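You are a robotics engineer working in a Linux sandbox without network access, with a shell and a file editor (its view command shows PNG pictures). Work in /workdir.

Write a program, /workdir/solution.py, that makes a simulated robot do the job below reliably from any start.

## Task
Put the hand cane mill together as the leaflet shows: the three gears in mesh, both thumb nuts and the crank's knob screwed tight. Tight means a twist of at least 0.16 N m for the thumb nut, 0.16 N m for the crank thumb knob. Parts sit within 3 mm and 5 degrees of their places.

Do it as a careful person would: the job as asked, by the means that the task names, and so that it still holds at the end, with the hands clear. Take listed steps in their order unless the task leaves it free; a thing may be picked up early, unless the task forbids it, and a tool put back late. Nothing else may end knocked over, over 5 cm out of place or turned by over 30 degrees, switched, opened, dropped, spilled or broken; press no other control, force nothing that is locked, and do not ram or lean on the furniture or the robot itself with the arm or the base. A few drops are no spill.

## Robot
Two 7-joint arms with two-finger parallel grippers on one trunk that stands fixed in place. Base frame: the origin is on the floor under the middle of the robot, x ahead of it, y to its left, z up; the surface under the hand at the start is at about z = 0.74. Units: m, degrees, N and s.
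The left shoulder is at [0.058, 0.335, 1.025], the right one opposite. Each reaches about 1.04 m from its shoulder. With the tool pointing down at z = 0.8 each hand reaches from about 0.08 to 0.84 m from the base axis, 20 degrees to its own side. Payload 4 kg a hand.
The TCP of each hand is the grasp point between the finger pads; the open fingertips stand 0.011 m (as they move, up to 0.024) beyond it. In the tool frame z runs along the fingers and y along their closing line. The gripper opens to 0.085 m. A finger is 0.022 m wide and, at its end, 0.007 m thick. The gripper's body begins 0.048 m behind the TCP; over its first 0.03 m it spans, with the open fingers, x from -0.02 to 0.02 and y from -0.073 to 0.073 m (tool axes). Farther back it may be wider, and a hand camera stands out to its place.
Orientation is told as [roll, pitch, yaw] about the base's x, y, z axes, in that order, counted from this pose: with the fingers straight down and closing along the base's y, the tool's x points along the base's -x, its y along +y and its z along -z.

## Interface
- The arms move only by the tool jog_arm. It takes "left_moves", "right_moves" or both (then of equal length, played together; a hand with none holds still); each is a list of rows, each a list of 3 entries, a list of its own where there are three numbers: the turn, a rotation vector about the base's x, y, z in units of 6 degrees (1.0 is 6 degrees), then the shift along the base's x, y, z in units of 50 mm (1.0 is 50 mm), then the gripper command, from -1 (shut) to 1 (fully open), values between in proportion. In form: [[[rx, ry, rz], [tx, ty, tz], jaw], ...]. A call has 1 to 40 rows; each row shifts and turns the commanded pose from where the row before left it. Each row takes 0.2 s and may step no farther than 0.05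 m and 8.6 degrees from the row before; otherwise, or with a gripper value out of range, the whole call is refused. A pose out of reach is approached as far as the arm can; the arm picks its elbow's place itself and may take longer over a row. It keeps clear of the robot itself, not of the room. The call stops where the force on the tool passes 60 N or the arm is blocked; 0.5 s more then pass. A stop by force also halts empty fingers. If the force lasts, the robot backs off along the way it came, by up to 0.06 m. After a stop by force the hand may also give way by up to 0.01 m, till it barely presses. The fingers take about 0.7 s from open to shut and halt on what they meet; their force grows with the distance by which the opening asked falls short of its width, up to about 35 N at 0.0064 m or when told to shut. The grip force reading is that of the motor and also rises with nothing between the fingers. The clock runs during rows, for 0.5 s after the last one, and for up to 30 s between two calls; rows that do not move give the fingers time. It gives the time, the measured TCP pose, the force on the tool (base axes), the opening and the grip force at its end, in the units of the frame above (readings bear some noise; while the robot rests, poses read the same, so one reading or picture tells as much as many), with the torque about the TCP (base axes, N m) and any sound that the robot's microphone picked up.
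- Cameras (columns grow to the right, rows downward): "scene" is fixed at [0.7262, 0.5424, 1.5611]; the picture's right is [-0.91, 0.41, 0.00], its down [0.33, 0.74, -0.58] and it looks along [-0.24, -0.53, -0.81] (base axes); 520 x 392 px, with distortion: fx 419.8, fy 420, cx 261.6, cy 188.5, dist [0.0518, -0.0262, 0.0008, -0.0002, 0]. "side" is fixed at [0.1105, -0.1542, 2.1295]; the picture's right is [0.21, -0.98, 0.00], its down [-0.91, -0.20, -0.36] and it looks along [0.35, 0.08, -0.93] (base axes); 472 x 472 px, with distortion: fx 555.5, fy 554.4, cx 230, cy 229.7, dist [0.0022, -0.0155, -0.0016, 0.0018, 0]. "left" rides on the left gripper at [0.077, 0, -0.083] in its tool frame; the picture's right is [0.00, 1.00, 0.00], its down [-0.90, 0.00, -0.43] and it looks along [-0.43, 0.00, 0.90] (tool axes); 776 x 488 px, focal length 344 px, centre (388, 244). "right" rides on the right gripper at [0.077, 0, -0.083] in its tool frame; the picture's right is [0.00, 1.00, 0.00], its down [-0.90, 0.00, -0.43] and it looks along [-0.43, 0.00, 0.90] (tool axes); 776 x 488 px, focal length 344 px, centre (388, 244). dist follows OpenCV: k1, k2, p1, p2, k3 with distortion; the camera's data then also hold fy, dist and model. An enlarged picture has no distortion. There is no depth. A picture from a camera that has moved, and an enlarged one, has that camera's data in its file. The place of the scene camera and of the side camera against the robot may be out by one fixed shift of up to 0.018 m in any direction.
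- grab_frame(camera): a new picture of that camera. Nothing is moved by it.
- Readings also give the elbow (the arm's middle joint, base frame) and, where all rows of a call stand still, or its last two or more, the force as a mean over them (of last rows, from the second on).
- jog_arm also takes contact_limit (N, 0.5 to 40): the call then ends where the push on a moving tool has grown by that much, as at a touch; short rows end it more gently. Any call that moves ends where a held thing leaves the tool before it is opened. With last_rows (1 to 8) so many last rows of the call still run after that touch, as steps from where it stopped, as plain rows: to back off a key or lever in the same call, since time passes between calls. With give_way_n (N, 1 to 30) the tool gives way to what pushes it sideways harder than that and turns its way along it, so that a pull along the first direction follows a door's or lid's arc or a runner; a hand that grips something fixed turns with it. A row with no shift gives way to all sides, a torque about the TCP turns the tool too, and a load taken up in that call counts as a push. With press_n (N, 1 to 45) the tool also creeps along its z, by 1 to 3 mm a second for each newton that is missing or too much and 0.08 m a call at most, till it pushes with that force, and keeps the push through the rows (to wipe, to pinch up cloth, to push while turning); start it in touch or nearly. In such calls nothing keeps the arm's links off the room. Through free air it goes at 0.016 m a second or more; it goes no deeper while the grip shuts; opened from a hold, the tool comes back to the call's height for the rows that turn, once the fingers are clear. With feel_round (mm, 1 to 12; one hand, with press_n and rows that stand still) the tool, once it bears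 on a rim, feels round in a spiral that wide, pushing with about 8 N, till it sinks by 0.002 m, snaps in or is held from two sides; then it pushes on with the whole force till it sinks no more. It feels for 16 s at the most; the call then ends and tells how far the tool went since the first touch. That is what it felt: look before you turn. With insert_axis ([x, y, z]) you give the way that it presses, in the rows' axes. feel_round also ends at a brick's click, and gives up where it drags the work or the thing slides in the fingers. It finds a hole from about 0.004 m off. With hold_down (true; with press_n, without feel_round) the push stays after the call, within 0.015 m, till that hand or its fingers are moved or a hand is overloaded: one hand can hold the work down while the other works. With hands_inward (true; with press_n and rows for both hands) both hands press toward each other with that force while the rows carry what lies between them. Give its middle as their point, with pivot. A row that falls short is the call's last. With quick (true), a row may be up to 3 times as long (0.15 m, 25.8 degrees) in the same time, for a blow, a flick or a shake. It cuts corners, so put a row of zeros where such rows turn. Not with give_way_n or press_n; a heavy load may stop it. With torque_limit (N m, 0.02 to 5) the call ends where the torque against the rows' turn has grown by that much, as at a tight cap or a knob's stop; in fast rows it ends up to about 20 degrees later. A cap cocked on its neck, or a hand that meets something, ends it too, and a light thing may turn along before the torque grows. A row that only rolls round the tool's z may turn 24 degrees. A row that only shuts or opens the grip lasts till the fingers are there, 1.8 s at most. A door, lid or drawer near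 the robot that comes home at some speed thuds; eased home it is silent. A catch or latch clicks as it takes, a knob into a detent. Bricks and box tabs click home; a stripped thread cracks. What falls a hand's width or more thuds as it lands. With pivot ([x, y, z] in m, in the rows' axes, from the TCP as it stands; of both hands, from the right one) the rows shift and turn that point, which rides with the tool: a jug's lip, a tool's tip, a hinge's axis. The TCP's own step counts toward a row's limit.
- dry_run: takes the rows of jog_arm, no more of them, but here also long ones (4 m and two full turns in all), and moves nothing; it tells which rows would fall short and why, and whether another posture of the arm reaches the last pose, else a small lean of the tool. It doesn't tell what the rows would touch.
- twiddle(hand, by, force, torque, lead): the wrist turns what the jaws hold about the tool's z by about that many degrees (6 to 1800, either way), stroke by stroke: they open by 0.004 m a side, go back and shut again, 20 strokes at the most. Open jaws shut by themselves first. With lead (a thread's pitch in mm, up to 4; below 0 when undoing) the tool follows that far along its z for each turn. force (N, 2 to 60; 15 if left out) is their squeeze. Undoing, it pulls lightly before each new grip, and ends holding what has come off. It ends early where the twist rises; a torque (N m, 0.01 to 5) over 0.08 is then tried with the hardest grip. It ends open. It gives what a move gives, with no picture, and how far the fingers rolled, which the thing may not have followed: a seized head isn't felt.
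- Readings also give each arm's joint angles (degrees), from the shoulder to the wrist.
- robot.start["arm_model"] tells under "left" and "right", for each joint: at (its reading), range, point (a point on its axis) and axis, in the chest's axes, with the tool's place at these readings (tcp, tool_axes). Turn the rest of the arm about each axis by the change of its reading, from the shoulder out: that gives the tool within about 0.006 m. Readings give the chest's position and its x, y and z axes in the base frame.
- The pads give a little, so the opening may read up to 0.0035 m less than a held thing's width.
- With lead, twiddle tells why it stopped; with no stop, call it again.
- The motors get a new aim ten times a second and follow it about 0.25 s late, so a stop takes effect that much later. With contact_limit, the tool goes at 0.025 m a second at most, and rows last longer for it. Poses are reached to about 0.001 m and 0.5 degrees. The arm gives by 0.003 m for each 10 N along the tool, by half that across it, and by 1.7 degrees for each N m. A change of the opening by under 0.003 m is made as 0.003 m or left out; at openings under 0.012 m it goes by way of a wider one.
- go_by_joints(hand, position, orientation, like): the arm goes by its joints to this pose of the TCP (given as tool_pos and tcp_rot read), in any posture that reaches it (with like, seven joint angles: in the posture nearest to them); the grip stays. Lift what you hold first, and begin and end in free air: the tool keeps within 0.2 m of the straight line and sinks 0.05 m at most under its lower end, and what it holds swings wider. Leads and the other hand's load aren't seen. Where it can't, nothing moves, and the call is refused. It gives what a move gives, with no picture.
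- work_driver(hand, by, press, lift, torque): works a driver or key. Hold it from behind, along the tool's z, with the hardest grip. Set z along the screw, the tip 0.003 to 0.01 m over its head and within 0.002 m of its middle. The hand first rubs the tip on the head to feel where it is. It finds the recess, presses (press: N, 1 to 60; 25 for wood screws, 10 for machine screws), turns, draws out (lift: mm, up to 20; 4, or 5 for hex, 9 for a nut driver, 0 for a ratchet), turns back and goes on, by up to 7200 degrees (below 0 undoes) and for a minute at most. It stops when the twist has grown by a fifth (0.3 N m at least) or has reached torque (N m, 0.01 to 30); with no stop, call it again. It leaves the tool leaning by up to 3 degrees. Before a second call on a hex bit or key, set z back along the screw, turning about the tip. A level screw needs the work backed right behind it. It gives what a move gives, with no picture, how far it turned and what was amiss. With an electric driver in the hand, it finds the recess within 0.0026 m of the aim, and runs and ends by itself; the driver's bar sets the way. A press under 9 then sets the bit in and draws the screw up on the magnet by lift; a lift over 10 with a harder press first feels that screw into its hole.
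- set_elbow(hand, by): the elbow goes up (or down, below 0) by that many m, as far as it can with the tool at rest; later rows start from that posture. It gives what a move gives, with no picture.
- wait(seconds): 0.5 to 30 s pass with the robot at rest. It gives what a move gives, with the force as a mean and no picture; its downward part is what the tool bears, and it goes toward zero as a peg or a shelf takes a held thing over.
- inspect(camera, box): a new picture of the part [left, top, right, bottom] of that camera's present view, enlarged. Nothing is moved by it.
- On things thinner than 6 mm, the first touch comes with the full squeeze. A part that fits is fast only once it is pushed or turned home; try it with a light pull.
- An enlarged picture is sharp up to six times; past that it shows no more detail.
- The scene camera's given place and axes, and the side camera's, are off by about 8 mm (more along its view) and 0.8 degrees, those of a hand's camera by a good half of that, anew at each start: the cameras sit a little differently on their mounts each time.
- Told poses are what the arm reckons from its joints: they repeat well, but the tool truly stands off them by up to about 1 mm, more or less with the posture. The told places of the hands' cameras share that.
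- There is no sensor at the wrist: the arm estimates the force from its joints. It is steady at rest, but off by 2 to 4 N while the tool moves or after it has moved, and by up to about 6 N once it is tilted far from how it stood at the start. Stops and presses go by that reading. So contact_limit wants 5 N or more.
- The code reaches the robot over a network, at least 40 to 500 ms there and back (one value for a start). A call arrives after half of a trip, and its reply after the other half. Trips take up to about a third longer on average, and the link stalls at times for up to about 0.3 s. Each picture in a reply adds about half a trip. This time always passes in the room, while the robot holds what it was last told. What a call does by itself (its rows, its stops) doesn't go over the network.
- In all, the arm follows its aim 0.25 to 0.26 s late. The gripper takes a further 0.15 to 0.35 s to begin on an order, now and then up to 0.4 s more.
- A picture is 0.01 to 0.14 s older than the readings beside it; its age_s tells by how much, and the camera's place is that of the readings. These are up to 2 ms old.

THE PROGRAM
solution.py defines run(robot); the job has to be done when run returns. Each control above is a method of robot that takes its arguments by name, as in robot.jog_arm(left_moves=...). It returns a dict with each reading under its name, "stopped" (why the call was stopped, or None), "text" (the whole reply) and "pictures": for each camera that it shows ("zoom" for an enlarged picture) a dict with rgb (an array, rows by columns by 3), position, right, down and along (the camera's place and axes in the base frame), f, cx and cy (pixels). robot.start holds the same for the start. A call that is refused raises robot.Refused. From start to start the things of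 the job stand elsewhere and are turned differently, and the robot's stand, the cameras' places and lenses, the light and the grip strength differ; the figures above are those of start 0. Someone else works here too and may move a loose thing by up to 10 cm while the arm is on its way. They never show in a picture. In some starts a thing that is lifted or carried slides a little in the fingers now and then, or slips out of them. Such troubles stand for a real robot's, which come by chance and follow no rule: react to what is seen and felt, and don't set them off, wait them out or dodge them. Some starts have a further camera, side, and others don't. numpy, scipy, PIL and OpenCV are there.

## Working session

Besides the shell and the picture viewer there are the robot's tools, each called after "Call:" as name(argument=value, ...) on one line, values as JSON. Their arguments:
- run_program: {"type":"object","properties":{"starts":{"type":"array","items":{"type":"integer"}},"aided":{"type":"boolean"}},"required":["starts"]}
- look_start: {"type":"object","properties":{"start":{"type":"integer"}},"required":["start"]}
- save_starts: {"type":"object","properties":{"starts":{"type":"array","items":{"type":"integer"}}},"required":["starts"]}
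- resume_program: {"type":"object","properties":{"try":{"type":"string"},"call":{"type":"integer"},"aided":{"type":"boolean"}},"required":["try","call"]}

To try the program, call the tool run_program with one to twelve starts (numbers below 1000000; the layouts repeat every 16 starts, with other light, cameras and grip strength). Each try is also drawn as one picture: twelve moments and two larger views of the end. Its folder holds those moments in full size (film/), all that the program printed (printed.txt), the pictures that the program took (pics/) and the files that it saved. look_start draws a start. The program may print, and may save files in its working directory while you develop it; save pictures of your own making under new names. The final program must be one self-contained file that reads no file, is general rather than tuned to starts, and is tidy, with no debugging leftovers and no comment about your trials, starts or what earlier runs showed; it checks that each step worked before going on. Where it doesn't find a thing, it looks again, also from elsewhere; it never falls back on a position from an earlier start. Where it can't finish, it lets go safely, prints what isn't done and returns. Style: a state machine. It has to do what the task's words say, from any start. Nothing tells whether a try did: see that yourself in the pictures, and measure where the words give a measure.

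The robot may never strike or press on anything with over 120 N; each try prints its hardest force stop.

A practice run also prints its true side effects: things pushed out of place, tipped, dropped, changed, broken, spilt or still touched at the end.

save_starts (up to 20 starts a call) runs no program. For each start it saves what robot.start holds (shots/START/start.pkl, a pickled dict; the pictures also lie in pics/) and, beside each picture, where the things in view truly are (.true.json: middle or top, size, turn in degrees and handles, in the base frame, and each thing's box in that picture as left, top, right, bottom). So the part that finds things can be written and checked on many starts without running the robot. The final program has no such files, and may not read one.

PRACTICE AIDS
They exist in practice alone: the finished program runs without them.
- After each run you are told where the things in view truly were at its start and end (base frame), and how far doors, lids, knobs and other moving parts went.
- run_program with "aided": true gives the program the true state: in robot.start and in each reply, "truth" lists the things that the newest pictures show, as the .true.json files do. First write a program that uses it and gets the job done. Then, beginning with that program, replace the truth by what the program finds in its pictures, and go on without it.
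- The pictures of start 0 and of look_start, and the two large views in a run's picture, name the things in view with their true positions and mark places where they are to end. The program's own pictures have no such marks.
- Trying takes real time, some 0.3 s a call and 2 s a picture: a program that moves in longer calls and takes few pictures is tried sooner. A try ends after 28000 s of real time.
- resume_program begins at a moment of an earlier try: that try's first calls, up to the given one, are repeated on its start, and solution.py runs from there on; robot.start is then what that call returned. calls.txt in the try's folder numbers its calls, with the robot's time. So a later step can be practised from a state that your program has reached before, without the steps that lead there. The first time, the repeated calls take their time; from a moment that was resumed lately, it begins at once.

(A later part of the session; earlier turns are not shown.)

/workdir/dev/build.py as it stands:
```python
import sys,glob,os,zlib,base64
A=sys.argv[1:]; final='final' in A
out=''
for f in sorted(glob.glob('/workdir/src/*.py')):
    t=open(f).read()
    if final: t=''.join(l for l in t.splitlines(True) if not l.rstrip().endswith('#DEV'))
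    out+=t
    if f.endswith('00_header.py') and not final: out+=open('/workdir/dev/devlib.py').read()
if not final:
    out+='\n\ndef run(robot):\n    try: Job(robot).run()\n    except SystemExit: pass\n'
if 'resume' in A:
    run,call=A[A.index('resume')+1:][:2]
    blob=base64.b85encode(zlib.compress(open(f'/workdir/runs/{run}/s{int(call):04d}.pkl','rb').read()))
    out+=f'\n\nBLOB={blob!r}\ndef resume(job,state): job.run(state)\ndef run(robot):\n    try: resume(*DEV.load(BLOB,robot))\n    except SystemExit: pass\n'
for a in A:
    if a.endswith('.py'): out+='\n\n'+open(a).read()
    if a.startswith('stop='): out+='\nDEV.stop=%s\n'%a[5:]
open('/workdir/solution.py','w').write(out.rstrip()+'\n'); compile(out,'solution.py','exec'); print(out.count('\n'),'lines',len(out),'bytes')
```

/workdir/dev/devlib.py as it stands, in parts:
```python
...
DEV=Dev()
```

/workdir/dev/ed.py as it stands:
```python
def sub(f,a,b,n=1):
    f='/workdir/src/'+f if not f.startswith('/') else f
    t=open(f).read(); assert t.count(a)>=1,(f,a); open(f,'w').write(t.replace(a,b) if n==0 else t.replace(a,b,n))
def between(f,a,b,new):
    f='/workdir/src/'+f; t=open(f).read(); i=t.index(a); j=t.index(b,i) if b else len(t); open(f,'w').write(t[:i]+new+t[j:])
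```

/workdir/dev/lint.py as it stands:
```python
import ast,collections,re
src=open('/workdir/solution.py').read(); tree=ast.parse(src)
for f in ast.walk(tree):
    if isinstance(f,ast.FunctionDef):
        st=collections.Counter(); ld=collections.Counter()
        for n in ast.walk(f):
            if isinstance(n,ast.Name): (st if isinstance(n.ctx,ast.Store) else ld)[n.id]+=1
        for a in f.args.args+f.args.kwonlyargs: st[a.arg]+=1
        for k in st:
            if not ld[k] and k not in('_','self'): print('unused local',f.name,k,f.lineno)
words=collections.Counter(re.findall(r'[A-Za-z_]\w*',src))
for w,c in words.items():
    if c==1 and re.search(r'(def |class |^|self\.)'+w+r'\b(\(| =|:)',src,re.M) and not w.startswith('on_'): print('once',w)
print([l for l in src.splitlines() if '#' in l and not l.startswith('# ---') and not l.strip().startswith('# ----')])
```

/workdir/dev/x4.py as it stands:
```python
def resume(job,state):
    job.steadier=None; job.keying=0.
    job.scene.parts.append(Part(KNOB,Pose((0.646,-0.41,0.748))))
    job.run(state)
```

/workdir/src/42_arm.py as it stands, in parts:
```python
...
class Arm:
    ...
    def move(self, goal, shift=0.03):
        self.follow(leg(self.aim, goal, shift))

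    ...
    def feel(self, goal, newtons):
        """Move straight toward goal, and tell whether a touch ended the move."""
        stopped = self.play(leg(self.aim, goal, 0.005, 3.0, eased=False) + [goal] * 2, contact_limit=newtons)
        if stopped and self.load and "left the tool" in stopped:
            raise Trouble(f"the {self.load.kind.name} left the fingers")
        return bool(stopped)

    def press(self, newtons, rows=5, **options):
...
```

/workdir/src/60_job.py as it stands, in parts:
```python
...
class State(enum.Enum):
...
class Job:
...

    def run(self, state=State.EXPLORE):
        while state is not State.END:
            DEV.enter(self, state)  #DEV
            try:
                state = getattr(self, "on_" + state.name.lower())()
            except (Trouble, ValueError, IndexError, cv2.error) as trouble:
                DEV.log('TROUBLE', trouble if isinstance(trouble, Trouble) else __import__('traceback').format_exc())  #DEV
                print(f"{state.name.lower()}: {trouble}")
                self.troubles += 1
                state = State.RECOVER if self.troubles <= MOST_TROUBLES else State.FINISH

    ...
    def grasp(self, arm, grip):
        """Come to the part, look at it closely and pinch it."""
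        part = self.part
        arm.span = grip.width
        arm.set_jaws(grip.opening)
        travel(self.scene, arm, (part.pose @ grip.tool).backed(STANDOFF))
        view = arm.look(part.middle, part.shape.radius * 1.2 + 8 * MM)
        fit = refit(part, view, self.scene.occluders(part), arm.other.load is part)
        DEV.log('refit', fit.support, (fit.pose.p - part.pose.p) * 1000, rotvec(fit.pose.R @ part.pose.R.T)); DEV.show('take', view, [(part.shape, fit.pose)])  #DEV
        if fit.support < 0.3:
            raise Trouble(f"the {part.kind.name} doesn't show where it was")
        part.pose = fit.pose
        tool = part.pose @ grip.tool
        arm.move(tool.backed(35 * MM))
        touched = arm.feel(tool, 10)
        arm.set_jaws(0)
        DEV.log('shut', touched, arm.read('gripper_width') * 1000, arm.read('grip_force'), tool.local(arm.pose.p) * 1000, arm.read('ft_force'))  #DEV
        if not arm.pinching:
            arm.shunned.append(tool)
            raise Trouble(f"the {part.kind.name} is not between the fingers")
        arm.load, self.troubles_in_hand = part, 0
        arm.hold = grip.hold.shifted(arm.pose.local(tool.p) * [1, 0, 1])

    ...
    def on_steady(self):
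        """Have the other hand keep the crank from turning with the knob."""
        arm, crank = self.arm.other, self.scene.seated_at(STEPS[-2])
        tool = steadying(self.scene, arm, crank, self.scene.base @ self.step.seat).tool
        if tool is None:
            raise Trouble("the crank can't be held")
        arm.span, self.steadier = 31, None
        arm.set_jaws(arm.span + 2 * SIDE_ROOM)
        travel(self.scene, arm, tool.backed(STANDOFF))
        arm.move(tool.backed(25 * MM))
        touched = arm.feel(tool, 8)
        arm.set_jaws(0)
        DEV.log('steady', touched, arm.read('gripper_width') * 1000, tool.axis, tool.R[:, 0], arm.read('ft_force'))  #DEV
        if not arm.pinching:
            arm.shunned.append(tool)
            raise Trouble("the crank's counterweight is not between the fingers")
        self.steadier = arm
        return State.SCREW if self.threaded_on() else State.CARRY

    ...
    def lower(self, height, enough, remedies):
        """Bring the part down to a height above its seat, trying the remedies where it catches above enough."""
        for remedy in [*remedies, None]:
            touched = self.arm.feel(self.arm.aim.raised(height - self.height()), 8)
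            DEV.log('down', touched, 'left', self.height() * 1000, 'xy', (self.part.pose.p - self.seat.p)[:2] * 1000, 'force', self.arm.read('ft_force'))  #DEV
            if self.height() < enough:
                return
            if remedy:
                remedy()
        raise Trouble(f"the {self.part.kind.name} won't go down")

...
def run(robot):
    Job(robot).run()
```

```bash
cd /workdir; python3 - <<'E'
import sys; sys.path.insert(0,'dev')
from ed import *
sub('60_job.py','touched = arm.feel(','arm.feel(',0)
sub('60_job.py','touched = self.arm.feel(','self.arm.feel(',0)
sub('60_job.py',"'shut', touched, ","'shut', ")
sub('60_job.py',"'steady', touched, ","'steady', ")
sub('60_job.py',"'down', touched, ","'down', ")
sub('42_arm.py','"""Move straight toward goal, and tell whether a touch ended the move."""','"""Move straight toward goal, until it is reached or a touch ends the move."""')
sub('42_arm.py','''left the fingers")
        return bool(stopped)
''','''left the fingers")
''')
sub('60_job.py','''    def run(self, state=State.EXPLORE):
        while state''','''    def run(self):
        state = State.EXPLORE
        state = DEV.__dict__.get('first', state)  #DEV
        while state''')
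sub('/workdir/dev/build.py','def resume(job,state): job.run(state)','def resume(job,state): DEV.first=state; job.run()')
E
python3 dev/build.py final; python3 dev/lint.py; sed -n 1,330p solution.py
```

```text
2677 lines 120713 bytes
once __getitem__
once __matmul__
once __call__
["# seat: the part's place on the base; entry: how far above it (mm) the part first meets the mill;", '# period: the turn about its axis after which the seat is the same (0 where any turn will do).']
"""Assembles the hand cane mill in the order of its leaflet."""

import collections
import contextlib
import copy
import enum
import functools
import itertools

import cv2
import numpy as np
from scipy.optimize import least_squares
from scipy.spatial.transform import Rotation


# ---------------------------------------------------------------- geometry

MM = 0.001
UP = np.array([0.0, 0.0, 1.0])


def unit(v):
    v = np.asarray(v, float)
    return v / np.maximum(np.linalg.norm(v, axis=-1, keepdims=True), 1e-12)


def turn(axis, degrees):
    return Rotation.from_rotvec(unit(axis) * np.radians(degrees)).as_matrix()


def turn_z(degrees):
    return turn(UP, degrees)


def rotvec(R):
    """A rotation as a vector whose length is its angle in degrees."""
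    return Rotation.from_matrix(R).as_rotvec(degrees=True)


def dot(a, b):
    return (a * b).sum(-1)


def angle_between(a, b):
    return np.degrees(np.arccos(np.clip(dot(unit(a), unit(b)), -1, 1)))


def shortest_turn(a, b):
    """The smallest rotation that takes direction a to direction b."""
    axis = np.cross(a, b)
    if np.linalg.norm(axis) < 1e-9:
        axis = np.cross(a, [1, 0.3, 0.1])
    return turn(axis, angle_between(a, b))


def wrap(angle, period=360.0):
    return (angle + period / 2) % period - period / 2


class Pose:
    """A rigid transform, or a stack of them: axes as the columns of R, origin at p."""

    def __init__(self, p=(0, 0, 0), R=None):
        self.p = np.array(p, float)
        self.R = np.eye(3) if R is None else np.array(R, float)

    @staticmethod
    def stack(poses):
        return Pose([pose.p for pose in poses], [pose.R for pose in poses])

    def __getitem__(self, index):
        return Pose(self.p[index], self.R[index])

    def __matmul__(self, other):
        return Pose((self.R @ other.p[..., None])[..., 0] + self.p, self.R @ other.R)

    def __call__(self, points):
        return np.asarray(points) @ self.R.T + self.p

    def local(self, points):
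        return (np.asarray(points) - self.p) @ self.R

    def inverse(self):
        R = np.swapaxes(self.R, -1, -2)
        return Pose(-(R @ self.p[..., None])[..., 0], R)

    def shifted(self, by):
        return Pose(self.p + by, self.R)

    def raised(self, by):
        return self.shifted(UP * by)

    def backed(self, by):
        """Drawn back along its own z."""
        return self.shifted(-self.axis * by)

    def turned(self, R, about):
        return Pose(R @ (self.p - about) + about, R @ self.R)

    def spun(self, degrees):
        """Turned about its own z."""
        return Pose(self.p, self.R @ turn_z(degrees))

    def gap(self, other):
        """Distance in m and angle in degrees to another pose."""
        return np.array([np.linalg.norm(other.p - self.p), np.linalg.norm(rotvec(other.R @ self.R.T))])

    @property
    def axis(self):
        return self.R[..., 2]

    @property
    def yaw(self):
        return np.degrees(np.arctan2(self.R[1, 0], self.R[0, 0]))

    @property
    def tilt(self):
        return angle_between(self.axis, UP)


def at_mm(x=0.0, y=0.0, z=0.0, yaw=0.0):
    return Pose(np.array([x, y, z]) * MM, turn_z(yaw))


def slab_span(origin, ray, low, high):
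    ray = np.where(np.abs(ray) < 1e-9, 1e-9, ray)
    a, b = (low - origin) / ray, (high - origin) / ray
    return np.minimum(a, b), np.maximum(a, b)


class Rod:
    """A cylinder along z (sizes in mm)."""

    def __init__(self, radius, z0, z1, at=(0, 0)):
        self.r, self.z0, self.z1, self.at = radius * MM, z0 * MM, z1 * MM, np.array(at) * MM

    def distance(self, P):
        radial = np.hypot(P[..., 0] - self.at[0], P[..., 1] - self.at[1]) - self.r
        axial = np.maximum(self.z0 - P[..., 2], P[..., 2] - self.z1)
        outside = np.hypot(np.maximum(radial, 0), np.maximum(axial, 0))
        return outside + np.minimum(np.maximum(radial, axial), 0)

    def span(self, P, rays):
        """Where rays from P enter and leave."""
        o, d = P[:, :2] - self.at, rays[:, :2]
        a, b = np.maximum((d * d).sum(1), 1e-12), (o * d).sum(1)
        root = np.sqrt(np.maximum(b * b - a * ((o * o).sum(1) - self.r ** 2), 0))
        t0, t1 = slab_span(P[:, 2], rays[:, 2], self.z0, self.z1)
        return np.maximum(t0, (-b - root) / a), np.minimum(t1, (-b + root) / a)

    def skin(self, step):
        a = np.linspace(0, 2 * np.pi, max(8, int(2 * np.pi * self.r / step)), endpoint=False)
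        rim = self.at + self.r * np.column_stack([np.cos(a), np.sin(a)])
        heights = np.linspace(self.z0, self.z1, 2 + int((self.z1 - self.z0) / step))
        return np.vstack([np.column_stack([rim, np.full(len(rim), z)]) for z in heights])


class Block:
    """A box given by its ranges in a frame of its own (sizes in mm)."""

    def __init__(self, x, y, z, frame=None):
        self.low, self.high = np.sort(np.array([x, y, z]) * MM).T
        self.frame = frame or Pose()

    def distance(self, P):
        Q = self.frame.local(P)
        q = np.maximum(self.low - Q, Q - self.high)
        return np.linalg.norm(np.maximum(q, 0), axis=-1) + np.minimum(q.max(-1), 0)

    def span(self, P, rays):
        t0, t1 = slab_span(self.frame.local(P), rays @ self.frame.R, self.low, self.high)
        return t0.max(1), t1.min(1)

    def skin(self, step):
        ticks = [np.linspace(a, b, 2 + int((b - a) / step)) for a, b in zip(self.low, self.high)]
        grid = np.stack(np.meshgrid(*ticks), -1).reshape(-1, 3)
        return self.frame(grid[((grid == self.low) | (grid == self.high)).any(1)])


class Shape:
    """A rigid thing: solids that hide and collide, and the edges that a camera sees of it."""

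    def __init__(self, spacing=1.5):
        self.spacing = spacing
        self.solids, self.voids, self.walls = [], [], []
        self.points, self.tangents = np.zeros((0, 3)), np.zeros((0, 3))

    def count(self, length):
        return max(2, int(round(length / self.spacing)))

    def add_edge(self, points, tangents):
        self.points = np.vstack([self.points, points * MM])
        self.tangents = np.vstack([self.tangents, np.broadcast_to(tangents, points.shape)])

    def line(self, a, b):
        a, b = np.array(a, float), np.array(b, float)
        n = self.count(np.linalg.norm(b - a))
        self.add_edge(a + np.outer((np.arange(n) + 0.5) / n, b - a), unit(b - a))

    def loop(self, corners):
        for a, b in zip(corners, np.roll(corners, -1, axis=0)):
            self.line(a, b)

    def ring(self, radius, z, at=(0, 0), sparse=1):
        n = max(12, self.count(2 * np.pi * radius / sparse))
        a = np.linspace(0, 2 * np.pi, n, endpoint=False)
        c, s = np.cos(a), np.sin(a)
        self.add_edge(np.column_stack([at[0] + radius * c, at[1] + radius * s, np.full(n, z)]),
                      np.column_stack([-s, c, np.zeros(n)]))

    def wall(self, radius, z0, z1, at=(0, 0)):
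        """A round wall, which shows as two lines that depend on the viewpoint."""
        n = self.count(z1 - z0)
        heights = z0 + (z1 - z0) * (np.arange(n) + 0.5) / n
        self.walls.append((np.array(at) * MM, radius * MM, heights * MM))

    def rod(self, radius, z0, z1, at=(0, 0), rings=(0, 1)):
        self.solids.append(Rod(radius, z0, z1, at))
        self.wall(radius, z0, z1, at)
        for end in rings:
            self.ring(radius, (z0, z1)[end], at)

    def bore(self, radius, z0, z1, at=(0, 0), rings=(0, 1)):
        self.voids.append(Rod(radius, z0 - 0.05, z1 + 0.05, at))
        for end in rings:
            self.ring(radius, (z0, z1)[end], at)

    def rectangle(self, x, y, z, frame=None):
        corners = np.array([[x[0], y[0], z], [x[1], y[0], z], [x[1], y[1], z], [x[0], y[1], z]])
        corners = (frame or Pose())(corners * MM) / MM
        self.loop(corners)
        return corners

    def block(self, x, y, z, frame=None):
        self.solids.append(Block(x, y, z, frame))
        for a, b in zip(self.rectangle(x, y, z[0], frame), self.rectangle(x, y, z[1], frame)):
            self.line(a, b)

    def edges(self, eye):
        """Edge points and their directions as seen from eye, hidden ones included."""
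        points, tangents = [self.points], [self.tangents]
        for at, radius, heights in self.walls:
            d = eye[:2] - at
            if np.hypot(*d) < 1.2 * radius:
                continue
            for side in (-1, 1):
                a = np.arctan2(d[1], d[0]) + side * np.arccos(radius / np.hypot(*d))
                xy = at + radius * np.array([np.cos(a), np.sin(a)])
                points.append(np.column_stack([np.tile(xy, (len(heights), 1)), heights]))
                tangents.append(np.tile(UP, (len(heights), 1)))
        return np.vstack(points), np.vstack(tangents)

    def hides(self, P, eye, graze=0.5 * MM):
        """Which of the points P this shape hides from eye."""
        rays, reach = unit(eye - P), np.linalg.norm(eye - P, axis=1)
        gaps = [void.span(P, rays) for void in self.voids]
        hidden = np.zeros(len(P), bool)
        for solid in self.solids:
            t0, t1 = solid.span(P, rays)
            t0, t1 = np.maximum(t0, 0), np.minimum(t1, reach)
            if not (t1 - t0 > graze).any():
                continue
            for a, b in gaps:
                t0 = np.where((a <= t0 + 0.1 * MM) & (b > a), np.maximum(t0, b), t0)
                t1 = np.where((b >= t1 - 0.1 * MM) & (b > a), np.minimum(t1, a), t1)
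            hidden |= t1 - t0 > graze
        return hidden

    def distance(self, P):
        return np.min([solid.distance(P) for solid in self.solids], axis=0)

    def skin(self):
        return np.vstack([solid.skin(5 * MM) for solid in self.solids])

    def hull(self):
        return np.vstack([solid.skin(60 * MM) for solid in self.solids])

    def middle(self):
        return (self.hull.min(0) + self.hull.max(0)) / 2

    def flesh(self):
        """Some points a little inside, where its colour shows."""
        return self.middle + 0.8 * (self.skin[::1 + len(self.skin) // 60] - self.middle)

    def radius(self):
        return np.linalg.norm(self.hull - self.middle, axis=1).max()


class Assembly(Shape):
    """Shapes that stand fixed to one another, seen as one."""

    def __init__(self, members):
        super().__init__()
        self.members = members

    def edges(self, eye):
        found = [(pose, *shape.edges(pose.local(eye))) for shape, pose in self.members]
        return (np.vstack([pose(points) for pose, points, _ in found]),
                np.vstack([tangents @ pose.R.T for pose, _, tangents in found]))

    def hides(self, P, eye):
        return np.any([shape.hides(pose.local(P), pose.local(eye)) for shape, pose in self.members], 0)

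    def hull(self):
        return np.vstack([pose(shape.hull) for shape, pose in self.members])


# ---------------------------------------------------------------- the mill's parts (sizes in mm)

HOLES = ((-18, -31), (-18, 31), (18, 0))
STUDS = ((0, -82), (0, 82))
SLOT = at_mm(31, 50, 0, -40.9)
HANDLE, COUNTERWEIGHT = (0, -72.3), (0, 57.4)
THREAD_PITCH = 1.25
BUSH_HEIGHT = 19.5


def base_shape():
    s = Shape(1.5)
    s.solids += [Block((-68, 68), (-104, 104), (-22, 0)), Block((-90, -68), (-12, 12), (-22, 0)),
                 Block((-19.6, 19.6), (-6.45, 6.45), (0, 10), SLOT)]
    s.spacing = 3
    s.rectangle((-68.2, 68.2), (-104.1, 104.1), 0.4)
    s.spacing = 1.2
```

```bash
cd /workdir; rm -rf bak/src_f; cp -r src bak/src_f; cp solution.py bak/solution_f.py; md5sum solution.py; df -h /workdir /tmp | cat; free -m; ps aux --sort=-rss | head -5 | cut -c1-150
```

```text
55b17156a608599a109da84366c08c2a  solution.py
Filesystem      Size  Used Avail Use% Mounted on
/dev/vda        252G  7.0G   75G   9% /
/dev/vda        252G  7.0G   75G   9% /
               total        used        free      shared  buff/cache   available
Mem:            3984         327        3708          13         145        3657
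Swap:              0           0           0
USER       PID %CPU %MEM    VSZ   RSS TTY      STAT START   TIME COMMAND
root         1  0.4  0.3  66212 13972 ?        S<Ll 00:38   3:29 /process_api --firecracker-init --addr 0.0.0.0:2024 --max-ws-buffer-size 32768 --bloc
agent    32592  0.0  0.1   7112  4196 ?        R    14:25   0:00 ps aux --sort=-rss
agent      433  0.0  0.0   6016  3508 ?        Ss   00:38   0:00 bash /dev/fd/3
```

Call:
run_program(starts=[129,128,130,132,133,136,138,139,141,142,143])

```text
start 129: the program ran to its end; ended at 1958 s after 766 calls; force stops 0; side effects: none; picture: runs/024_start129/film.png
truly, at the start (base frame, m): bronze bush middle [0.626, 0.191, 0.758], turned 8.0 degrees; long roller middle [0.888, 0.269, 0.807], turned 136.0 degrees; brass gear middle [0.433, -0.317, 0.751], turned 162.0 degrees; bronze bush middle [0.542, 0.147, 0.75], turned -164.0 degrees; short roller middle [0.722, 0.138, 0.803], turned -106.0 degrees; brass gear middle [0.605, -0.369, 0.759], turned 55.0 degrees; bronze bush middle [0.52, -0.091, 0.75], turned -15.0 degrees; short roller middle [0.84, 0.012, 0.803], turned 93.0 degrees; brass gear middle [0.676, -0.516, 0.759], turned 7.0 degrees; cane guide middle [0.718, 0.07, 0.779], turned -90.0 degrees; mill bridge middle [0.818, -0.395, 0.761], turned -90.0 degrees; spacer sleeve middle [0.738, 0.262, 0.783], turned -73.0 degrees; spacer sleeve middle [0.696, 0.248, 0.783], turned -4.0 degrees; mill crank middle [0.707, -0.329, 0.776], turned -77.0 degrees; thumb nut middle [0.445, -0.241, 0.747], turned 63.0 degrees; thumb nut middle [0.547, 0.0, 0.749], turned -172.0 degrees
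truly, at the end (base frame, m): bronze bush middle [0.711, -0.098, 0.768], turned -12.0 degrees; long roller middle [0.746, -0.129, 0.829], turned 84.0 degrees; brass gear middle [0.71, -0.159, 0.863], turned -173.0 degrees; bronze bush middle [0.71, -0.16, 0.768], turned 142.0 degrees; short roller middle [0.71, -0.16, 0.817], turned -172.0 degrees; brass gear middle [0.711, -0.097, 0.863], turned 25.0 degrees; bronze bush middle [0.747, -0.129, 0.768], turned 94.0 degrees; short roller middle [0.711, -0.098, 0.817], turned 117.0 degrees; brass gear middle [0.746, -0.13, 0.863], turned -6.0 degrees; cane guide middle [0.759, -0.079, 0.801], turned -42.0 degrees; mill bridge middle [0.729, -0.129, 0.845], turned -90.0 degrees; spacer sleeve middle [0.729, -0.047, 0.805], turned -56.0 degrees; spacer sleeve middle [0.728, -0.211, 0.805], turned 9.0 degrees; mill crank middle [0.746, -0.133, 0.902], turned -90.0 degrees; thumb nut middle [0.728, -0.212, 0.857], turned -91.0 degrees; thumb nut middle [0.728, -0.048, 0.857], turned -36.0 degrees
screw: the thumb nut is not between the fingers
check: the thumb nut is not home

start 128: the program ran to its end; ended at 1697 s after 764 calls; force stops 0; side effects: none; picture: runs/024_start128/film.png
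truly, at the start (base frame, m): bronze bush middle [0.491, 0.281, 0.75], turned 171.0 degrees; long roller middle [0.831, 0.286, 0.807], turned 102.0 degrees; brass gear middle [0.446, -0.266, 0.751], turned 167.0 degrees; bronze bush middle [0.536, 0.225, 0.758], turned 165.0 degrees; short roller middle [0.722, 0.149, 0.803], turned -92.0 degrees; brass gear middle [0.413, -0.378, 0.751], turned -174.0 degrees; bronze bush middle [0.589, 0.093, 0.758], turned 178.0 degrees; short roller middle [0.73, 0.084, 0.803], turned -178.0 degrees; brass gear middle [0.563, -0.481, 0.759], turned -90.0 degrees; cane guide middle [0.668, 0.07, 0.779], turned -90.0 degrees; mill bridge middle [0.768, -0.395, 0.761], turned -90.0 degrees; spacer sleeve middle [0.779, 0.166, 0.783], turned -54.0 degrees; spacer sleeve middle [0.651, 0.131, 0.783], turned -176.0 degrees; mill crank middle [0.663, -0.349, 0.776], turned -90.0 degrees; thumb nut middle [0.526, 0.102, 0.755], turned 97.0 degrees; thumb nut middle [0.551, -0.291, 0.755], turned 53.0 degrees
truly, at the end (base frame, m): bronze bush middle [0.697, -0.13, 0.768], turned 133.0 degrees; long roller middle [0.697, -0.13, 0.829], turned 85.0 degrees; brass gear middle [0.661, -0.099, 0.863], turned 115.0 degrees; bronze bush middle [0.661, -0.099, 0.768], turned 149.0 degrees; short roller middle [0.661, -0.16, 0.817], turned -172.0 degrees; brass gear middle [0.661, -0.16, 0.863], turned -174.0 degrees; bronze bush middle [0.661, -0.16, 0.768], turned -168.0 degrees; short roller middle [0.661, -0.099, 0.817], turned -158.0 degrees; brass gear middle [0.697, -0.13, 0.863], turned -91.0 degrees; cane guide middle [0.71, -0.08, 0.801], turned 140.0 degrees; mill bridge middle [0.679, -0.13, 0.845], turned -90.0 degrees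; spacer sleeve middle [0.678, -0.048, 0.805], turned -77.0 degrees; spacer sleeve middle [0.679, -0.212, 0.805], turned -161.0 degrees; mill crank middle [0.697, -0.134, 0.902], turned -89.0 degrees; thumb nut middle [0.678, -0.048, 0.857], turned -44.0 degrees; thumb nut middle [0.678, -0.212, 0.857], turned -73.0 degrees
take: the bronze bush is not between the fingers
examine: the bronze bush is not where it was

start 130: the program ran to its end; ended at 1687 s after 729 calls; force stops 0; side effects: none; picture: runs/024_start130/film.png
truly, at the start (base frame, m): bronze bush middle [0.442, 0.18, 0.75], turned 113.0 degrees; long roller middle [0.601, 0.083, 0.77], turned 99.0 degrees; brass gear middle [0.388, -0.333, 0.751], turned 14.0 degrees; bronze bush middle [0.357, 0.081, 0.75], turned 107.0 degrees; short roller middle [0.674, 0.198, 0.803], turned -90.0 degrees; brass gear middle [0.489, -0.451, 0.759], turned 162.0 degrees; bronze bush middle [0.488, 0.006, 0.758], turned -136.0 degrees; short roller middle [0.745, -0.234, 0.803], turned -138.0 degrees; brass gear middle [0.545, -0.546, 0.759], turned -95.0 degrees; cane guide middle [0.618, 0.02, 0.779], turned -90.0 degrees; mill bridge middle [0.718, -0.445, 0.761], turned -90.0 degrees; spacer sleeve middle [0.58, 0.207, 0.783], turned 155.0 degrees; spacer sleeve middle [0.628, 0.209, 0.783], turned -71.0 degrees; mill crank middle [0.613, -0.399, 0.776], turned -90.0 degrees; thumb nut middle [0.441, -0.111, 0.747], turned -96.0 degrees; thumb nut middle [0.438, -0.187, 0.747], turned -140.0 degrees
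truly, at the end (base frame, m): bronze bush middle [0.647, -0.179, 0.768], turned 77.0 degrees; long roller middle [0.647, -0.179, 0.829], turned -95.0 degrees; brass gear middle [0.61, -0.21, 0.863], turned 6.0 degrees; bronze bush middle [0.611, -0.148, 0.768], turned 71.0 degrees; short roller middle [0.611, -0.148, 0.817], turned -153.0 degrees; brass gear middle [0.611, -0.148, 0.863], turned 114.0 degrees; bronze bush middle [0.61, -0.21, 0.768], turned -120.0 degrees; short roller middle [0.61, -0.21, 0.817], turned -172.0 degrees; brass gear middle [0.647, -0.179, 0.863], turned -91.0 degrees; cane guide middle [0.66, -0.13, 0.801], turned 139.0 degrees; mill bridge middle [0.628, -0.18, 0.845], turned -90.0 degrees; spacer sleeve middle [0.629, -0.262, 0.805], turned 155.0 degrees; spacer sleeve middle [0.629, -0.097, 0.805], turned -110.0 degrees; mill crank middle [0.647, -0.183, 0.902], turned -89.0 degrees; thumb nut middle [0.628, -0.262, 0.857], turned 152.0 degrees; thumb nut middle [0.628, -0.098, 0.857], turned 125.0 degrees

start 132: the program ran to its end; ended at 1736 s after 768 calls; force stops 0; side effects: none; picture: runs/024_start132/film.png
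truly, at the start (base frame, m): bronze bush middle [0.337, 0.132, 0.75], turned 36.0 degrees; long roller middle [0.661, 0.083, 0.815], turned -108.0 degrees; brass gear middle [0.477, -0.21, 0.759], turned -15.0 degrees; bronze bush middle [0.393, 0.118, 0.75], turned -69.0 degrees; short roller middle [0.791, 0.208, 0.795], turned -32.0 degrees; brass gear middle [0.417, -0.417, 0.751], turned 158.0 degrees; bronze bush middle [0.507, -0.041, 0.758], turned 92.0 degrees; short roller middle [0.718, 0.0, 0.804], turned -90.0 degrees; brass gear middle [0.536, -0.523, 0.759], turned 155.0 degrees; cane guide middle [0.618, 0.02, 0.779], turned -90.0 degrees; mill bridge middle [0.718, -0.445, 0.761], turned -90.0 degrees; spacer sleeve middle [0.601, 0.184, 0.783], turned 77.0 degrees; spacer sleeve middle [0.582, 0.105, 0.783], turned 57.0 degrees; mill crank middle [0.586, -0.394, 0.776], turned -16.0 degrees; thumb nut middle [0.374, -0.068, 0.747], turned -178.0 degrees; thumb nut middle [0.495, 0.032, 0.755], turned -11.0 degrees
truly, at the end (base frame, m): bronze bush middle [0.647, -0.179, 0.768], turned 27.0 degrees; long roller middle [0.647, -0.179, 0.829], turned -96.0 degrees; brass gear middle [0.647, -0.179, 0.863], turned -3.0 degrees; bronze bush middle [0.611, -0.148, 0.768], turned -104.0 degrees; short roller middle [0.611, -0.148, 0.817], turned -63.0 degrees; brass gear middle [0.611, -0.21, 0.863], turned -172.0 degrees; bronze bush middle [0.611, -0.211, 0.768], turned 46.0 degrees; short roller middle [0.612, -0.21, 0.817], turned -87.0 degrees; brass gear middle [0.611, -0.148, 0.863], turned -155.0 degrees; cane guide middle [0.66, -0.13, 0.801], turned 139.0 degrees; mill bridge middle [0.629, -0.18, 0.845], turned -90.0 degrees; spacer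 sleeve middle [0.629, -0.097, 0.805], turned 66.0 degrees; spacer sleeve middle [0.629, -0.261, 0.805], turned 5.0 degrees; mill crank middle [0.647, -0.183, 0.902], turned -90.0 degrees; thumb nut middle [0.629, -0.098, 0.857], turned 18.0 degrees; thumb nut middle [0.629, -0.262, 0.857], turned -174.0 degrees
take: the bronze bush is not between the fingers
examine: the bronze bush is not where it was
examine: the long roller was taken for another roller

start 133: the program ran to its end; ended at 916 s after 482 calls; force stops 0; side effects: none; picture: runs/024_start133/film.png
truly, at the start (base frame, m): bronze bush middle [0.412, 0.169, 0.75], turned 175.0 degrees; long roller middle [0.788, 0.083, 0.807], turned -28.0 degrees; brass gear middle [0.394, -0.051, 0.751], turned 168.0 degrees; bronze bush middle [0.479, 0.1, 0.758], turned 167.0 degrees; short roller middle [0.65, 0.238, 0.795], turned 20.0 degrees; brass gear middle [0.489, -0.455, 0.759], turned -57.0 degrees; bronze bush middle [0.424, -0.195, 0.75], turned 62.0 degrees; short roller middle [0.745, -0.25, 0.803], turned 49.0 degrees; brass gear middle [0.541, -0.553, 0.759], turned 16.0 degrees; cane guide middle [0.618, 0.02, 0.779], turned -90.0 degrees; mill bridge middle [0.718, -0.445, 0.761], turned -90.0 degrees; spacer sleeve middle [0.774, 0.143, 0.783], turned -155.0 degrees; spacer sleeve middle [0.709, 0.194, 0.783], turned 177.0 degrees; mill crank middle [0.613, -0.399, 0.776], turned -90.0 degrees; thumb nut middle [0.533, -0.008, 0.755], turned 30.0 degrees; thumb nut middle [0.388, 0.011, 0.747], turned -88.0 degrees
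truly, at the end (base frame, m): bronze bush middle [0.647, -0.179, 0.768], turned 88.0 degrees; long roller middle [0.788, 0.083, 0.807], turned -28.0 degrees; brass gear middle [0.394, -0.051, 0.751], turned 168.0 degrees; bronze bush middle [0.611, -0.21, 0.768], turned 168.0 degrees; short roller middle [0.602, -0.064, 0.79], turned 9.0 degrees; brass gear middle [0.49, -0.455, 0.759], turned -57.0 degrees; bronze bush middle [0.61, -0.149, 0.768], turned 53.0 degrees; short roller middle [0.611, -0.21, 0.817], turned 46.0 degrees; brass gear middle [0.542, -0.553, 0.759], turned 16.0 degrees; cane guide middle [0.66, -0.13, 0.801], turned 139.0 degrees; mill bridge middle [0.719, -0.445, 0.761], turned -90.0 degrees; spacer sleeve middle [0.774, 0.143, 0.783], turned -155.0 degrees; spacer sleeve middle [0.709, 0.194, 0.783], turned 177.0 degrees; mill crank middle [0.614, -0.399, 0.776], turned -90.0 degrees; thumb nut middle [0.533, -0.008, 0.755], turned 30.0 degrees; thumb nut middle [0.388, 0.011, 0.747], turned -88.0 degrees
carry: the left arm was stopped: stopped in row 19 (left hand): the held thing left the tool; the commanded pose is now the measured one
not done: the short roller is not fitted
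not done: the long roller is not fitted
not done: the spacer sleeve is not fitted
not done: the spacer sleeve is not fitted
not done: the mill bridge is not fitted
not done: the thumb nut is not fitted
not done: the thumb nut is not fitted
not done: the brass gear is not fitted
not done: the brass gear is not fitted
not done: the brass gear is not fitted
not done: the mill crank is not fitted
not done: the crank thumb knob is not fitted

start 136: the program ran to its end; ended at 1709 s after 750 calls; force stops 0; side effects: none; picture: runs/024_start136/film.png
truly, at the start (base frame, m): bronze bush middle [0.44, 0.079, 0.75], turned 84.0 degrees; long roller middle [0.686, 0.106, 0.815], turned 35.0 degrees; brass gear middle [0.421, -0.339, 0.751], turned -21.0 degrees; bronze bush middle [0.389, 0.084, 0.75], turned 70.0 degrees; short roller middle [0.606, 0.24, 0.795], turned -11.0 degrees; brass gear middle [0.549, -0.494, 0.759], turned 27.0 degrees; bronze bush middle [0.542, 0.026, 0.758], turned 89.0 degrees; short roller middle [0.681, -0.008, 0.803], turned -5.0 degrees; brass gear middle [0.377, -0.428, 0.751], turned -157.0 degrees; cane guide middle [0.618, 0.02, 0.779], turned -90.0 degrees; mill bridge middle [0.718, -0.445, 0.761], turned -90.0 degrees; spacer sleeve middle [0.797, 0.117, 0.775], turned 172.0 degrees; spacer sleeve middle [0.582, 0.119, 0.783], turned -11.0 degrees; mill crank middle [0.613, -0.399, 0.776], turned -90.0 degrees; thumb nut middle [0.47, -0.045, 0.755], turned 167.0 degrees; thumb nut middle [0.424, -0.099, 0.747], turned 111.0 degrees
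truly, at the end (base frame, m): bronze bush middle [0.646, -0.179, 0.768], turned 59.0 degrees; long roller middle [0.646, -0.179, 0.829], turned -6.0 degrees; brass gear middle [0.61, -0.148, 0.863], turned -65.0 degrees; bronze bush middle [0.61, -0.148, 0.768], turned 49.0 degrees; short roller middle [0.61, -0.148, 0.817], turned -63.0 degrees; brass gear middle [0.646, -0.179, 0.863], turned 88.0 degrees; bronze bush middle [0.611, -0.21, 0.768], turned 104.0 degrees; short roller middle [0.611, -0.21, 0.817], turned 3.0 degrees; brass gear middle [0.611, -0.21, 0.863], turned -171.0 degrees; cane guide middle [0.66, -0.13, 0.801], turned 138.0 degrees; mill bridge middle [0.628, -0.18, 0.845], turned -90.0 degrees; spacer sleeve middle [0.629, -0.098, 0.805], turned 148.0 degrees; spacer sleeve middle [0.629, -0.261, 0.805], turned -63.0 degrees; mill crank middle [0.646, -0.183, 0.902], turned -90.0 degrees; thumb nut middle [0.628, -0.262, 0.857], turned 2.0 degrees; thumb nut middle [0.628, -0.098, 0.857], turned -3.0 degrees
take: the thumb nut is not between the fingers
examine: the thumb nut is not where it was

start 138: the program ran to its end; ended at 1973 s after 729 calls; force stops 0; side effects: none; picture: runs/024_start138/film.png
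truly, at the start (base frame, m): bronze bush middle [0.361, 0.165, 0.75], turned -10.0 degrees; long roller middle [0.698, 0.29, 0.807], turned -46.0 degrees; brass gear middle [0.518, -0.057, 0.759], turned 38.0 degrees; bronze bush middle [0.595, 0.149, 0.758], turned -177.0 degrees; short roller middle [0.806, 0.216, 0.77], turned -22.0 degrees; brass gear middle [0.443, -0.388, 0.751], turned -58.0 degrees; bronze bush middle [0.436, 0.009, 0.75], turned -19.0 degrees; short roller middle [0.795, -0.028, 0.803], turned -156.0 degrees; brass gear middle [0.622, -0.445, 0.759], turned -125.0 degrees; cane guide middle [0.668, 0.07, 0.779], turned -90.0 degrees; mill bridge middle [0.768, -0.395, 0.761], turned -90.0 degrees; spacer sleeve middle [0.653, 0.134, 0.783], turned 106.0 degrees; spacer sleeve middle [0.847, 0.172, 0.775], turned -95.0 degrees; mill crank middle [0.643, -0.355, 0.776], turned -169.0 degrees; thumb nut middle [0.493, -0.225, 0.747], turned -51.0 degrees; thumb nut middle [0.71, 0.112, 0.755], turned -100.0 degrees
truly, at the end (base frame, m): bronze bush middle [0.66, -0.1, 0.768], turned -48.0 degrees; long roller middle [0.697, -0.129, 0.829], turned -95.0 degrees; brass gear middle [0.697, -0.129, 0.863], turned -3.0 degrees; bronze bush middle [0.697, -0.129, 0.768], turned -161.0 degrees; short roller middle [0.66, -0.099, 0.817], turned 28.0 degrees; brass gear middle [0.661, -0.161, 0.863], turned -83.0 degrees; bronze bush middle [0.661, -0.16, 0.768], turned -13.0 degrees; short roller middle [0.661, -0.161, 0.817], turned -172.0 degrees; brass gear middle [0.661, -0.099, 0.863], turned -154.0 degrees; cane guide middle [0.71, -0.08, 0.801], turned -41.0 degrees; mill bridge middle [0.679, -0.13, 0.845], turned -90.0 degrees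; spacer sleeve middle [0.679, -0.212, 0.805], turned 118.0 degrees; spacer sleeve middle [0.678, -0.048, 0.805], turned -116.0 degrees; mill crank middle [0.697, -0.133, 0.902], turned -89.0 degrees; thumb nut middle [0.678, -0.212, 0.857], turned -163.0 degrees; thumb nut middle [0.678, -0.048, 0.857], turned 125.0 degrees

start 139: the program ran to its end; ended at 2438 s after 1267 calls; force stops 0; side effects: none; picture: runs/024_start139/film.png
truly, at the start (base frame, m): bronze bush middle [0.46, 0.197, 0.758], turned 11.0 degrees; long roller middle [0.717, 0.125, 0.815], turned 105.0 degrees; brass gear middle [0.537, -0.344, 0.759], turned 115.0 degrees; bronze bush middle [0.541, 0.211, 0.758], turned 27.0 degrees; short roller middle [0.731, 0.277, 0.762], turned -7.0 degrees; brass gear middle [0.447, -0.442, 0.757], turned 39.0 degrees; bronze bush middle [0.448, -0.145, 0.752], turned 112.0 degrees; short roller middle [0.744, -0.049, 0.803], turned -25.0 degrees; brass gear middle [0.534, -0.459, 0.759], turned -161.0 degrees; cane guide middle [0.618, 0.02, 0.779], turned -90.0 degrees; mill bridge middle [0.718, -0.445, 0.761], turned -90.0 degrees; spacer sleeve middle [0.62, 0.199, 0.783], turned -93.0 degrees; spacer sleeve middle [0.721, 0.053, 0.783], turned -109.0 degrees; mill crank middle [0.613, -0.399, 0.776], turned -90.0 degrees; thumb nut middle [0.531, 0.001, 0.755], turned 5.0 degrees; thumb nut middle [0.464, -0.09, 0.755], turned 72.0 degrees
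truly, at the end (base frame, m): bronze bush middle [0.611, -0.21, 0.768], turned -60.0 degrees; long roller middle [0.647, -0.179, 0.829], turned 88.0 degrees; brass gear middle [0.538, -0.344, 0.759], turned 115.0 degrees; bronze bush middle [0.647, -0.179, 0.768], turned -5.0 degrees; short roller middle [0.612, -0.148, 0.817], turned 61.0 degrees; brass gear middle [0.648, -0.179, 0.863], turned 0.0 degrees; bronze bush middle [0.611, -0.148, 0.768], turned 179.0 degrees; short roller middle [0.611, -0.21, 0.817], turned -29.0 degrees; brass gear middle [0.535, -0.459, 0.759], turned -161.0 degrees; cane guide middle [0.66, -0.13, 0.801], turned 139.0 degrees; mill bridge middle [0.629, -0.179, 0.845], turned -90.0 degrees; spacer sleeve middle [0.628, -0.097, 0.805], turned -115.0 degrees; spacer sleeve middle [0.629, -0.261, 0.805], turned -108.0 degrees; mill crank middle [0.614, -0.399, 0.776], turned -90.0 degrees; thumb nut middle [0.629, -0.098, 0.857], turned -129.0 degrees; thumb nut middle [0.629, -0.262, 0.857], turned -75.0 degrees
examine: the right camera finds no place to look from
examine: the right camera finds no place to look from
examine: the right camera finds no place to look from
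examine: the right camera finds no place to look from
examine: the right camera finds no place to look from
examine: the bronze bush is not where it was
examine: the bronze bush is not where it was
pass: the left arm was stopped: stopped in row 5 (left hand): the held thing left the tool; the commanded pose is now the measured one
take: the right arm was stopped: stopped in row 6 (right hand): the held thing left the tool; the commanded pose is now the measured one
examine: the brass gear is not where it was
not done: the brass gear is not fitted
not done: the brass gear is not fitted
not done: the mill crank is not fitted
not done: the crank thumb knob is not fitted

start 141: the program ran to its end; ended at 1951 s after 745 calls; force stops 0; side effects: none; picture: runs/024_start141/film.png
truly, at the start (base frame, m): bronze bush middle [0.443, 0.241, 0.75], turned -89.0 degrees; long roller middle [0.868, 0.093, 0.762], turned 90.0 degrees; brass gear middle [0.426, -0.253, 0.751], turned 151.0 degrees; bronze bush middle [0.446, 0.093, 0.75], turned 111.0 degrees; short roller middle [0.669, 0.204, 0.803], turned 43.0 degrees; brass gear middle [0.466, -0.448, 0.759], turned -67.0 degrees; bronze bush middle [0.552, 0.028, 0.758], turned -146.0 degrees; short roller middle [0.832, -0.047, 0.762], turned 22.0 degrees; brass gear middle [0.538, -0.533, 0.759], turned 78.0 degrees; cane guide middle [0.618, 0.02, 0.779], turned -90.0 degrees; mill bridge middle [0.718, -0.445, 0.761], turned -90.0 degrees; spacer sleeve middle [0.792, 0.232, 0.775], turned 14.0 degrees; spacer sleeve middle [0.764, 0.151, 0.783], turned -148.0 degrees; mill crank middle [0.632, -0.393, 0.776], turned -94.0 degrees; thumb nut middle [0.5, -0.051, 0.755], turned 56.0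 degrees; thumb nut middle [0.549, -0.348, 0.755], turned -65.0 degrees
truly, at the end (base frame, m): bronze bush middle [0.611, -0.148, 0.768], turned -108.0 degrees; long roller middle [0.647, -0.179, 0.829], turned -93.0 degrees; brass gear middle [0.611, -0.211, 0.863], turned -173.0 degrees; bronze bush middle [0.647, -0.179, 0.768], turned 94.0 degrees; short roller middle [0.611, -0.21, 0.817], turned 8.0 degrees; brass gear middle [0.611, -0.148, 0.863], turned -66.0 degrees; bronze bush middle [0.61, -0.211, 0.768], turned -136.0 degrees; short roller middle [0.611, -0.148, 0.817], turned 112.0 degrees; brass gear middle [0.646, -0.18, 0.863], turned 87.0 degrees; cane guide middle [0.66, -0.13, 0.801], turned 138.0 degrees; mill bridge middle [0.629, -0.179, 0.845], turned -90.0 degrees; spacer sleeve middle [0.628, -0.098, 0.805], turned -20.0 degrees; spacer sleeve middle [0.629, -0.262, 0.805], turned -122.0 degrees; mill crank middle [0.647, -0.184, 0.902], turned -89.0 degrees; thumb nut middle [0.628, -0.262, 0.857], turned -99.0 degrees; thumb nut middle [0.629, -0.098, 0.857], turned -169.0 degrees

start 142: the program ran to its end; ended at 1931 s after 752 calls; force stops 0; side effects: none; picture: runs/024_start142/film.png
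truly, at the start (base frame, m): bronze bush middle [0.409, 0.205, 0.75], turned 130.0 degrees; long roller middle [0.622, 0.213, 0.77], turned 68.0 degrees; brass gear middle [0.45, -0.204, 0.757], turned 162.0 degrees; bronze bush middle [0.366, 0.095, 0.75], turned 113.0 degrees; short roller middle [0.793, 0.12, 0.795], turned -118.0 degrees; brass gear middle [0.505, -0.515, 0.759], turned -94.0 degrees; bronze bush middle [0.505, 0.022, 0.758], turned -57.0 degrees; short roller middle [0.754, -0.022, 0.803], turned -177.0 degrees; brass gear middle [0.34, -0.429, 0.751], turned -103.0 degrees; cane guide middle [0.618, 0.02, 0.779], turned -90.0 degrees; mill bridge middle [0.718, -0.445, 0.761], turned -90.0 degrees; spacer sleeve middle [0.56, 0.27, 0.748], turned -84.0 degrees; spacer sleeve middle [0.656, 0.104, 0.783], turned -36.0 degrees; mill crank middle [0.613, -0.399, 0.776], turned -90.0 degrees; thumb nut middle [0.573, 0.038, 0.755], turned -150.0 degrees; thumb nut middle [0.496, -0.134, 0.755], turned -64.0 degrees
truly, at the end (base frame, m): bronze bush middle [0.647, -0.179, 0.768], turned -45.0 degrees; long roller middle [0.647, -0.179, 0.829], turned 85.0 degrees; brass gear middle [0.611, -0.211, 0.863], turned -173.0 degrees; bronze bush middle [0.611, -0.148, 0.768], turned 85.0 degrees; short roller middle [0.611, -0.149, 0.817], turned -153.0 degrees; brass gear middle [0.647, -0.18, 0.863], turned -93.0 degrees; bronze bush middle [0.611, -0.211, 0.768], turned -47.0 degrees; short roller middle [0.611, -0.211, 0.817], turned -172.0 degrees; brass gear middle [0.611, -0.149, 0.863], turned -155.0 degrees; cane guide middle [0.659, -0.13, 0.801], turned 139.0 degrees; mill bridge middle [0.629, -0.18, 0.845], turned -90.0 degrees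; spacer sleeve middle [0.629, -0.098, 0.805], turned 7.0 degrees; spacer sleeve middle [0.629, -0.262, 0.805], turned -31.0 degrees; mill crank middle [0.647, -0.184, 0.902], turned -89.0 degrees; thumb nut middle [0.629, -0.262, 0.857], turned 62.0 degrees; thumb nut middle [0.629, -0.098, 0.857], turned 164.0 degrees
aim: the right arm was stopped: stopped in row 5 (right hand): the held thing left the tool; the commanded pose is now the measured one

start 143: the program ran to its end; ended at 1656 s after 717 calls; force stops 0; side effects: none; picture: runs/024_start143/film.png
truly, at the start (base frame, m): bronze bush middle [0.49, 0.216, 0.75], turned -53.0 degrees; long roller middle [0.838, 0.243, 0.807], turned 59.0 degrees; brass gear middle [0.529, -0.179, 0.759], turned 25.0 degrees; bronze bush middle [0.542, 0.226, 0.758], turned 101.0 degrees; short roller middle [0.69, 0.187, 0.803], turned -62.0 degrees; brass gear middle [0.572, -0.412, 0.759], turned 37.0 degrees; bronze bush middle [0.512, 0.14, 0.758], turned -64.0 degrees; short roller middle [0.736, 0.071, 0.803], turned 58.0 degrees; brass gear middle [0.454, -0.313, 0.751], turned -150.0 degrees; cane guide middle [0.668, 0.12, 0.779], turned -90.0 degrees; mill bridge middle [0.768, -0.345, 0.761], turned -90.0 degrees; spacer sleeve middle [0.636, 0.27, 0.783], turned -120.0 degrees; spacer sleeve middle [0.753, 0.208, 0.783], turned 126.0 degrees; mill crank middle [0.663, -0.299, 0.776], turned -90.0 degrees; thumb nut middle [0.625, 0.133, 0.755], turned 6.0 degrees; thumb nut middle [0.475, -0.08, 0.747], turned 26.0 degrees
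truly, at the end (base frame, m): bronze bush middle [0.661, -0.048, 0.768], turned -29.0 degrees; long roller middle [0.697, -0.079, 0.829], turned 85.0 degrees; brass gear middle [0.697, -0.079, 0.863], turned -2.0 degrees; bronze bush middle [0.697, -0.079, 0.768], turned 91.0 degrees; short roller middle [0.661, -0.11, 0.817], turned -87.0 degrees; brass gear middle [0.661, -0.049, 0.863], turned 25.0 degrees; bronze bush middle [0.661, -0.11, 0.768], turned -45.0 degrees; short roller middle [0.661, -0.049, 0.817], turned 27.0 degrees; brass gear middle [0.661, -0.11, 0.863], turned -174.0 degrees; cane guide middle [0.71, -0.03, 0.801], turned -40.0 degrees; mill bridge middle [0.679, -0.079, 0.845], turned -90.0 degrees; spacer sleeve middle [0.678, 0.003, 0.805], turned -119.0 degrees; spacer sleeve middle [0.679, -0.162, 0.805], turned 75.0 degrees; mill crank middle [0.697, -0.084, 0.902], turned -89.0 degrees; thumb nut middle [0.679, 0.002, 0.857], turned -134.0 degrees; thumb nut middle [0.679, -0.162, 0.857], turned -127.0 degrees
```

```bash
cd /workdir; ls runs/024_start133 | head -20; ls runs/024_start133/pics | wc -l; ls runs/024_start133/pics | tail -8; head -c 1500 runs/024_start133/calls.txt; cat runs/024_start133/printed.txt | head -30
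```

```text
calls.txt
film
film.png
pics
printed.txt
solution.py
270
516_right.json
516_right.png
519_right.json
519_right.png
522_right.json
522_right.png
525_right.json
525_right.png
1 0.1 s dry_run
2 8.8 s jog_arm
3 10.1 s jog_arm
4 10.3 s dry_run
5 15.5 s jog_arm
6 15.7 s grab_frame
7 19.1 s jog_arm
8 19.2 s inspect
9 20.9 s jog_arm
10 21.1 s dry_run
11 24.2 s jog_arm
12 24.3 s inspect
13 24.8 s dry_run
14 28.3 s jog_arm
15 28.4 s inspect
16 28.9 s dry_run
17 36.7 s jog_arm
18 36.9 s inspect
19 37.4 s dry_run
20 41.4 s jog_arm
21 41.6 s grab_frame
22 41.9 s dry_run
23 44.8 s jog_arm
24 44.9 s grab_frame
25 45.2 s dry_run
26 50.3 s jog_arm
27 50.5 s grab_frame
28 50.8 s dry_run
29 55.8 s jog_arm
30 56.0 s grab_frame
31 56.3 s dry_run
32 59.5 s jog_arm
33 59.7 s dry_run
34 62.4 s jog_arm
35 62.5 s grab_frame
36 62.9 s dry_run
37 65.7 s jog_arm
38 65.9 s grab_frame
39 66.2 s dry_run
40 69.2 s jog_arm
41 69.4 s grab_frame
42 69.7 s dry_run
43 72.6 s jog_arm
44 72.7 s grab_frame
45 73.0 s dry_run
46 75.9 s jog_arm
47 76.1 s grab_frame
48 76.3 s dry_run
49 80.0 s jog_arm
50 81.5 s jog_arm
51 81.6 s inspect
52 83.3 s jog_arm
53 83.5 s dry_run
54 89.8 s jog_arm
55 89.9 s inspect
56 90.4 s dry_run
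57 93.7 s jog_arm
58 93.8 s inspect
59 94.3 s dry_run
60 99.8 s jog_arm
61 100.0 s inspect
62 100.5 s dry_run
63 104.8 s jog_arm
64 105.0 s grab_frame
65 105.3 s dry_run
66 108.1 s jog_arm
67 108.3 s grab_frame
68 108.6 s dry_run
69 113.7 s jog_arm
70 113.8 s grab_frame
71 114.2 s dry_run
72 119.7 s jog_arm
73 119.8 s grab_frame
74 120.1 s dry_run
75 124.4 s jog_arm
76 124.5 s dry_run
77 128.0 s jog_arm
78 128.2 s grab_frame
79 128.5 s dry_run
80 131.4 s jog_arm
81 131carry: the left arm was stopped: stopped in row 19 (left hand): the held thing left the tool; the commanded pose is now the measured one
not done: the short roller is not fitted
not done: the long roller is not fitted
not done: the spacer sleeve is not fitted
not done: the spacer sleeve is not fitted
not done: the mill bridge is not fitted
not done: the thumb nut is not fitted
not done: the thumb nut is not fitted
not done: the brass gear is not fitted
not done: the brass gear is not fitted
not done: the brass gear is not fitted
not done: the mill crank is not fitted
not done: the crank thumb knob is not fitted
```

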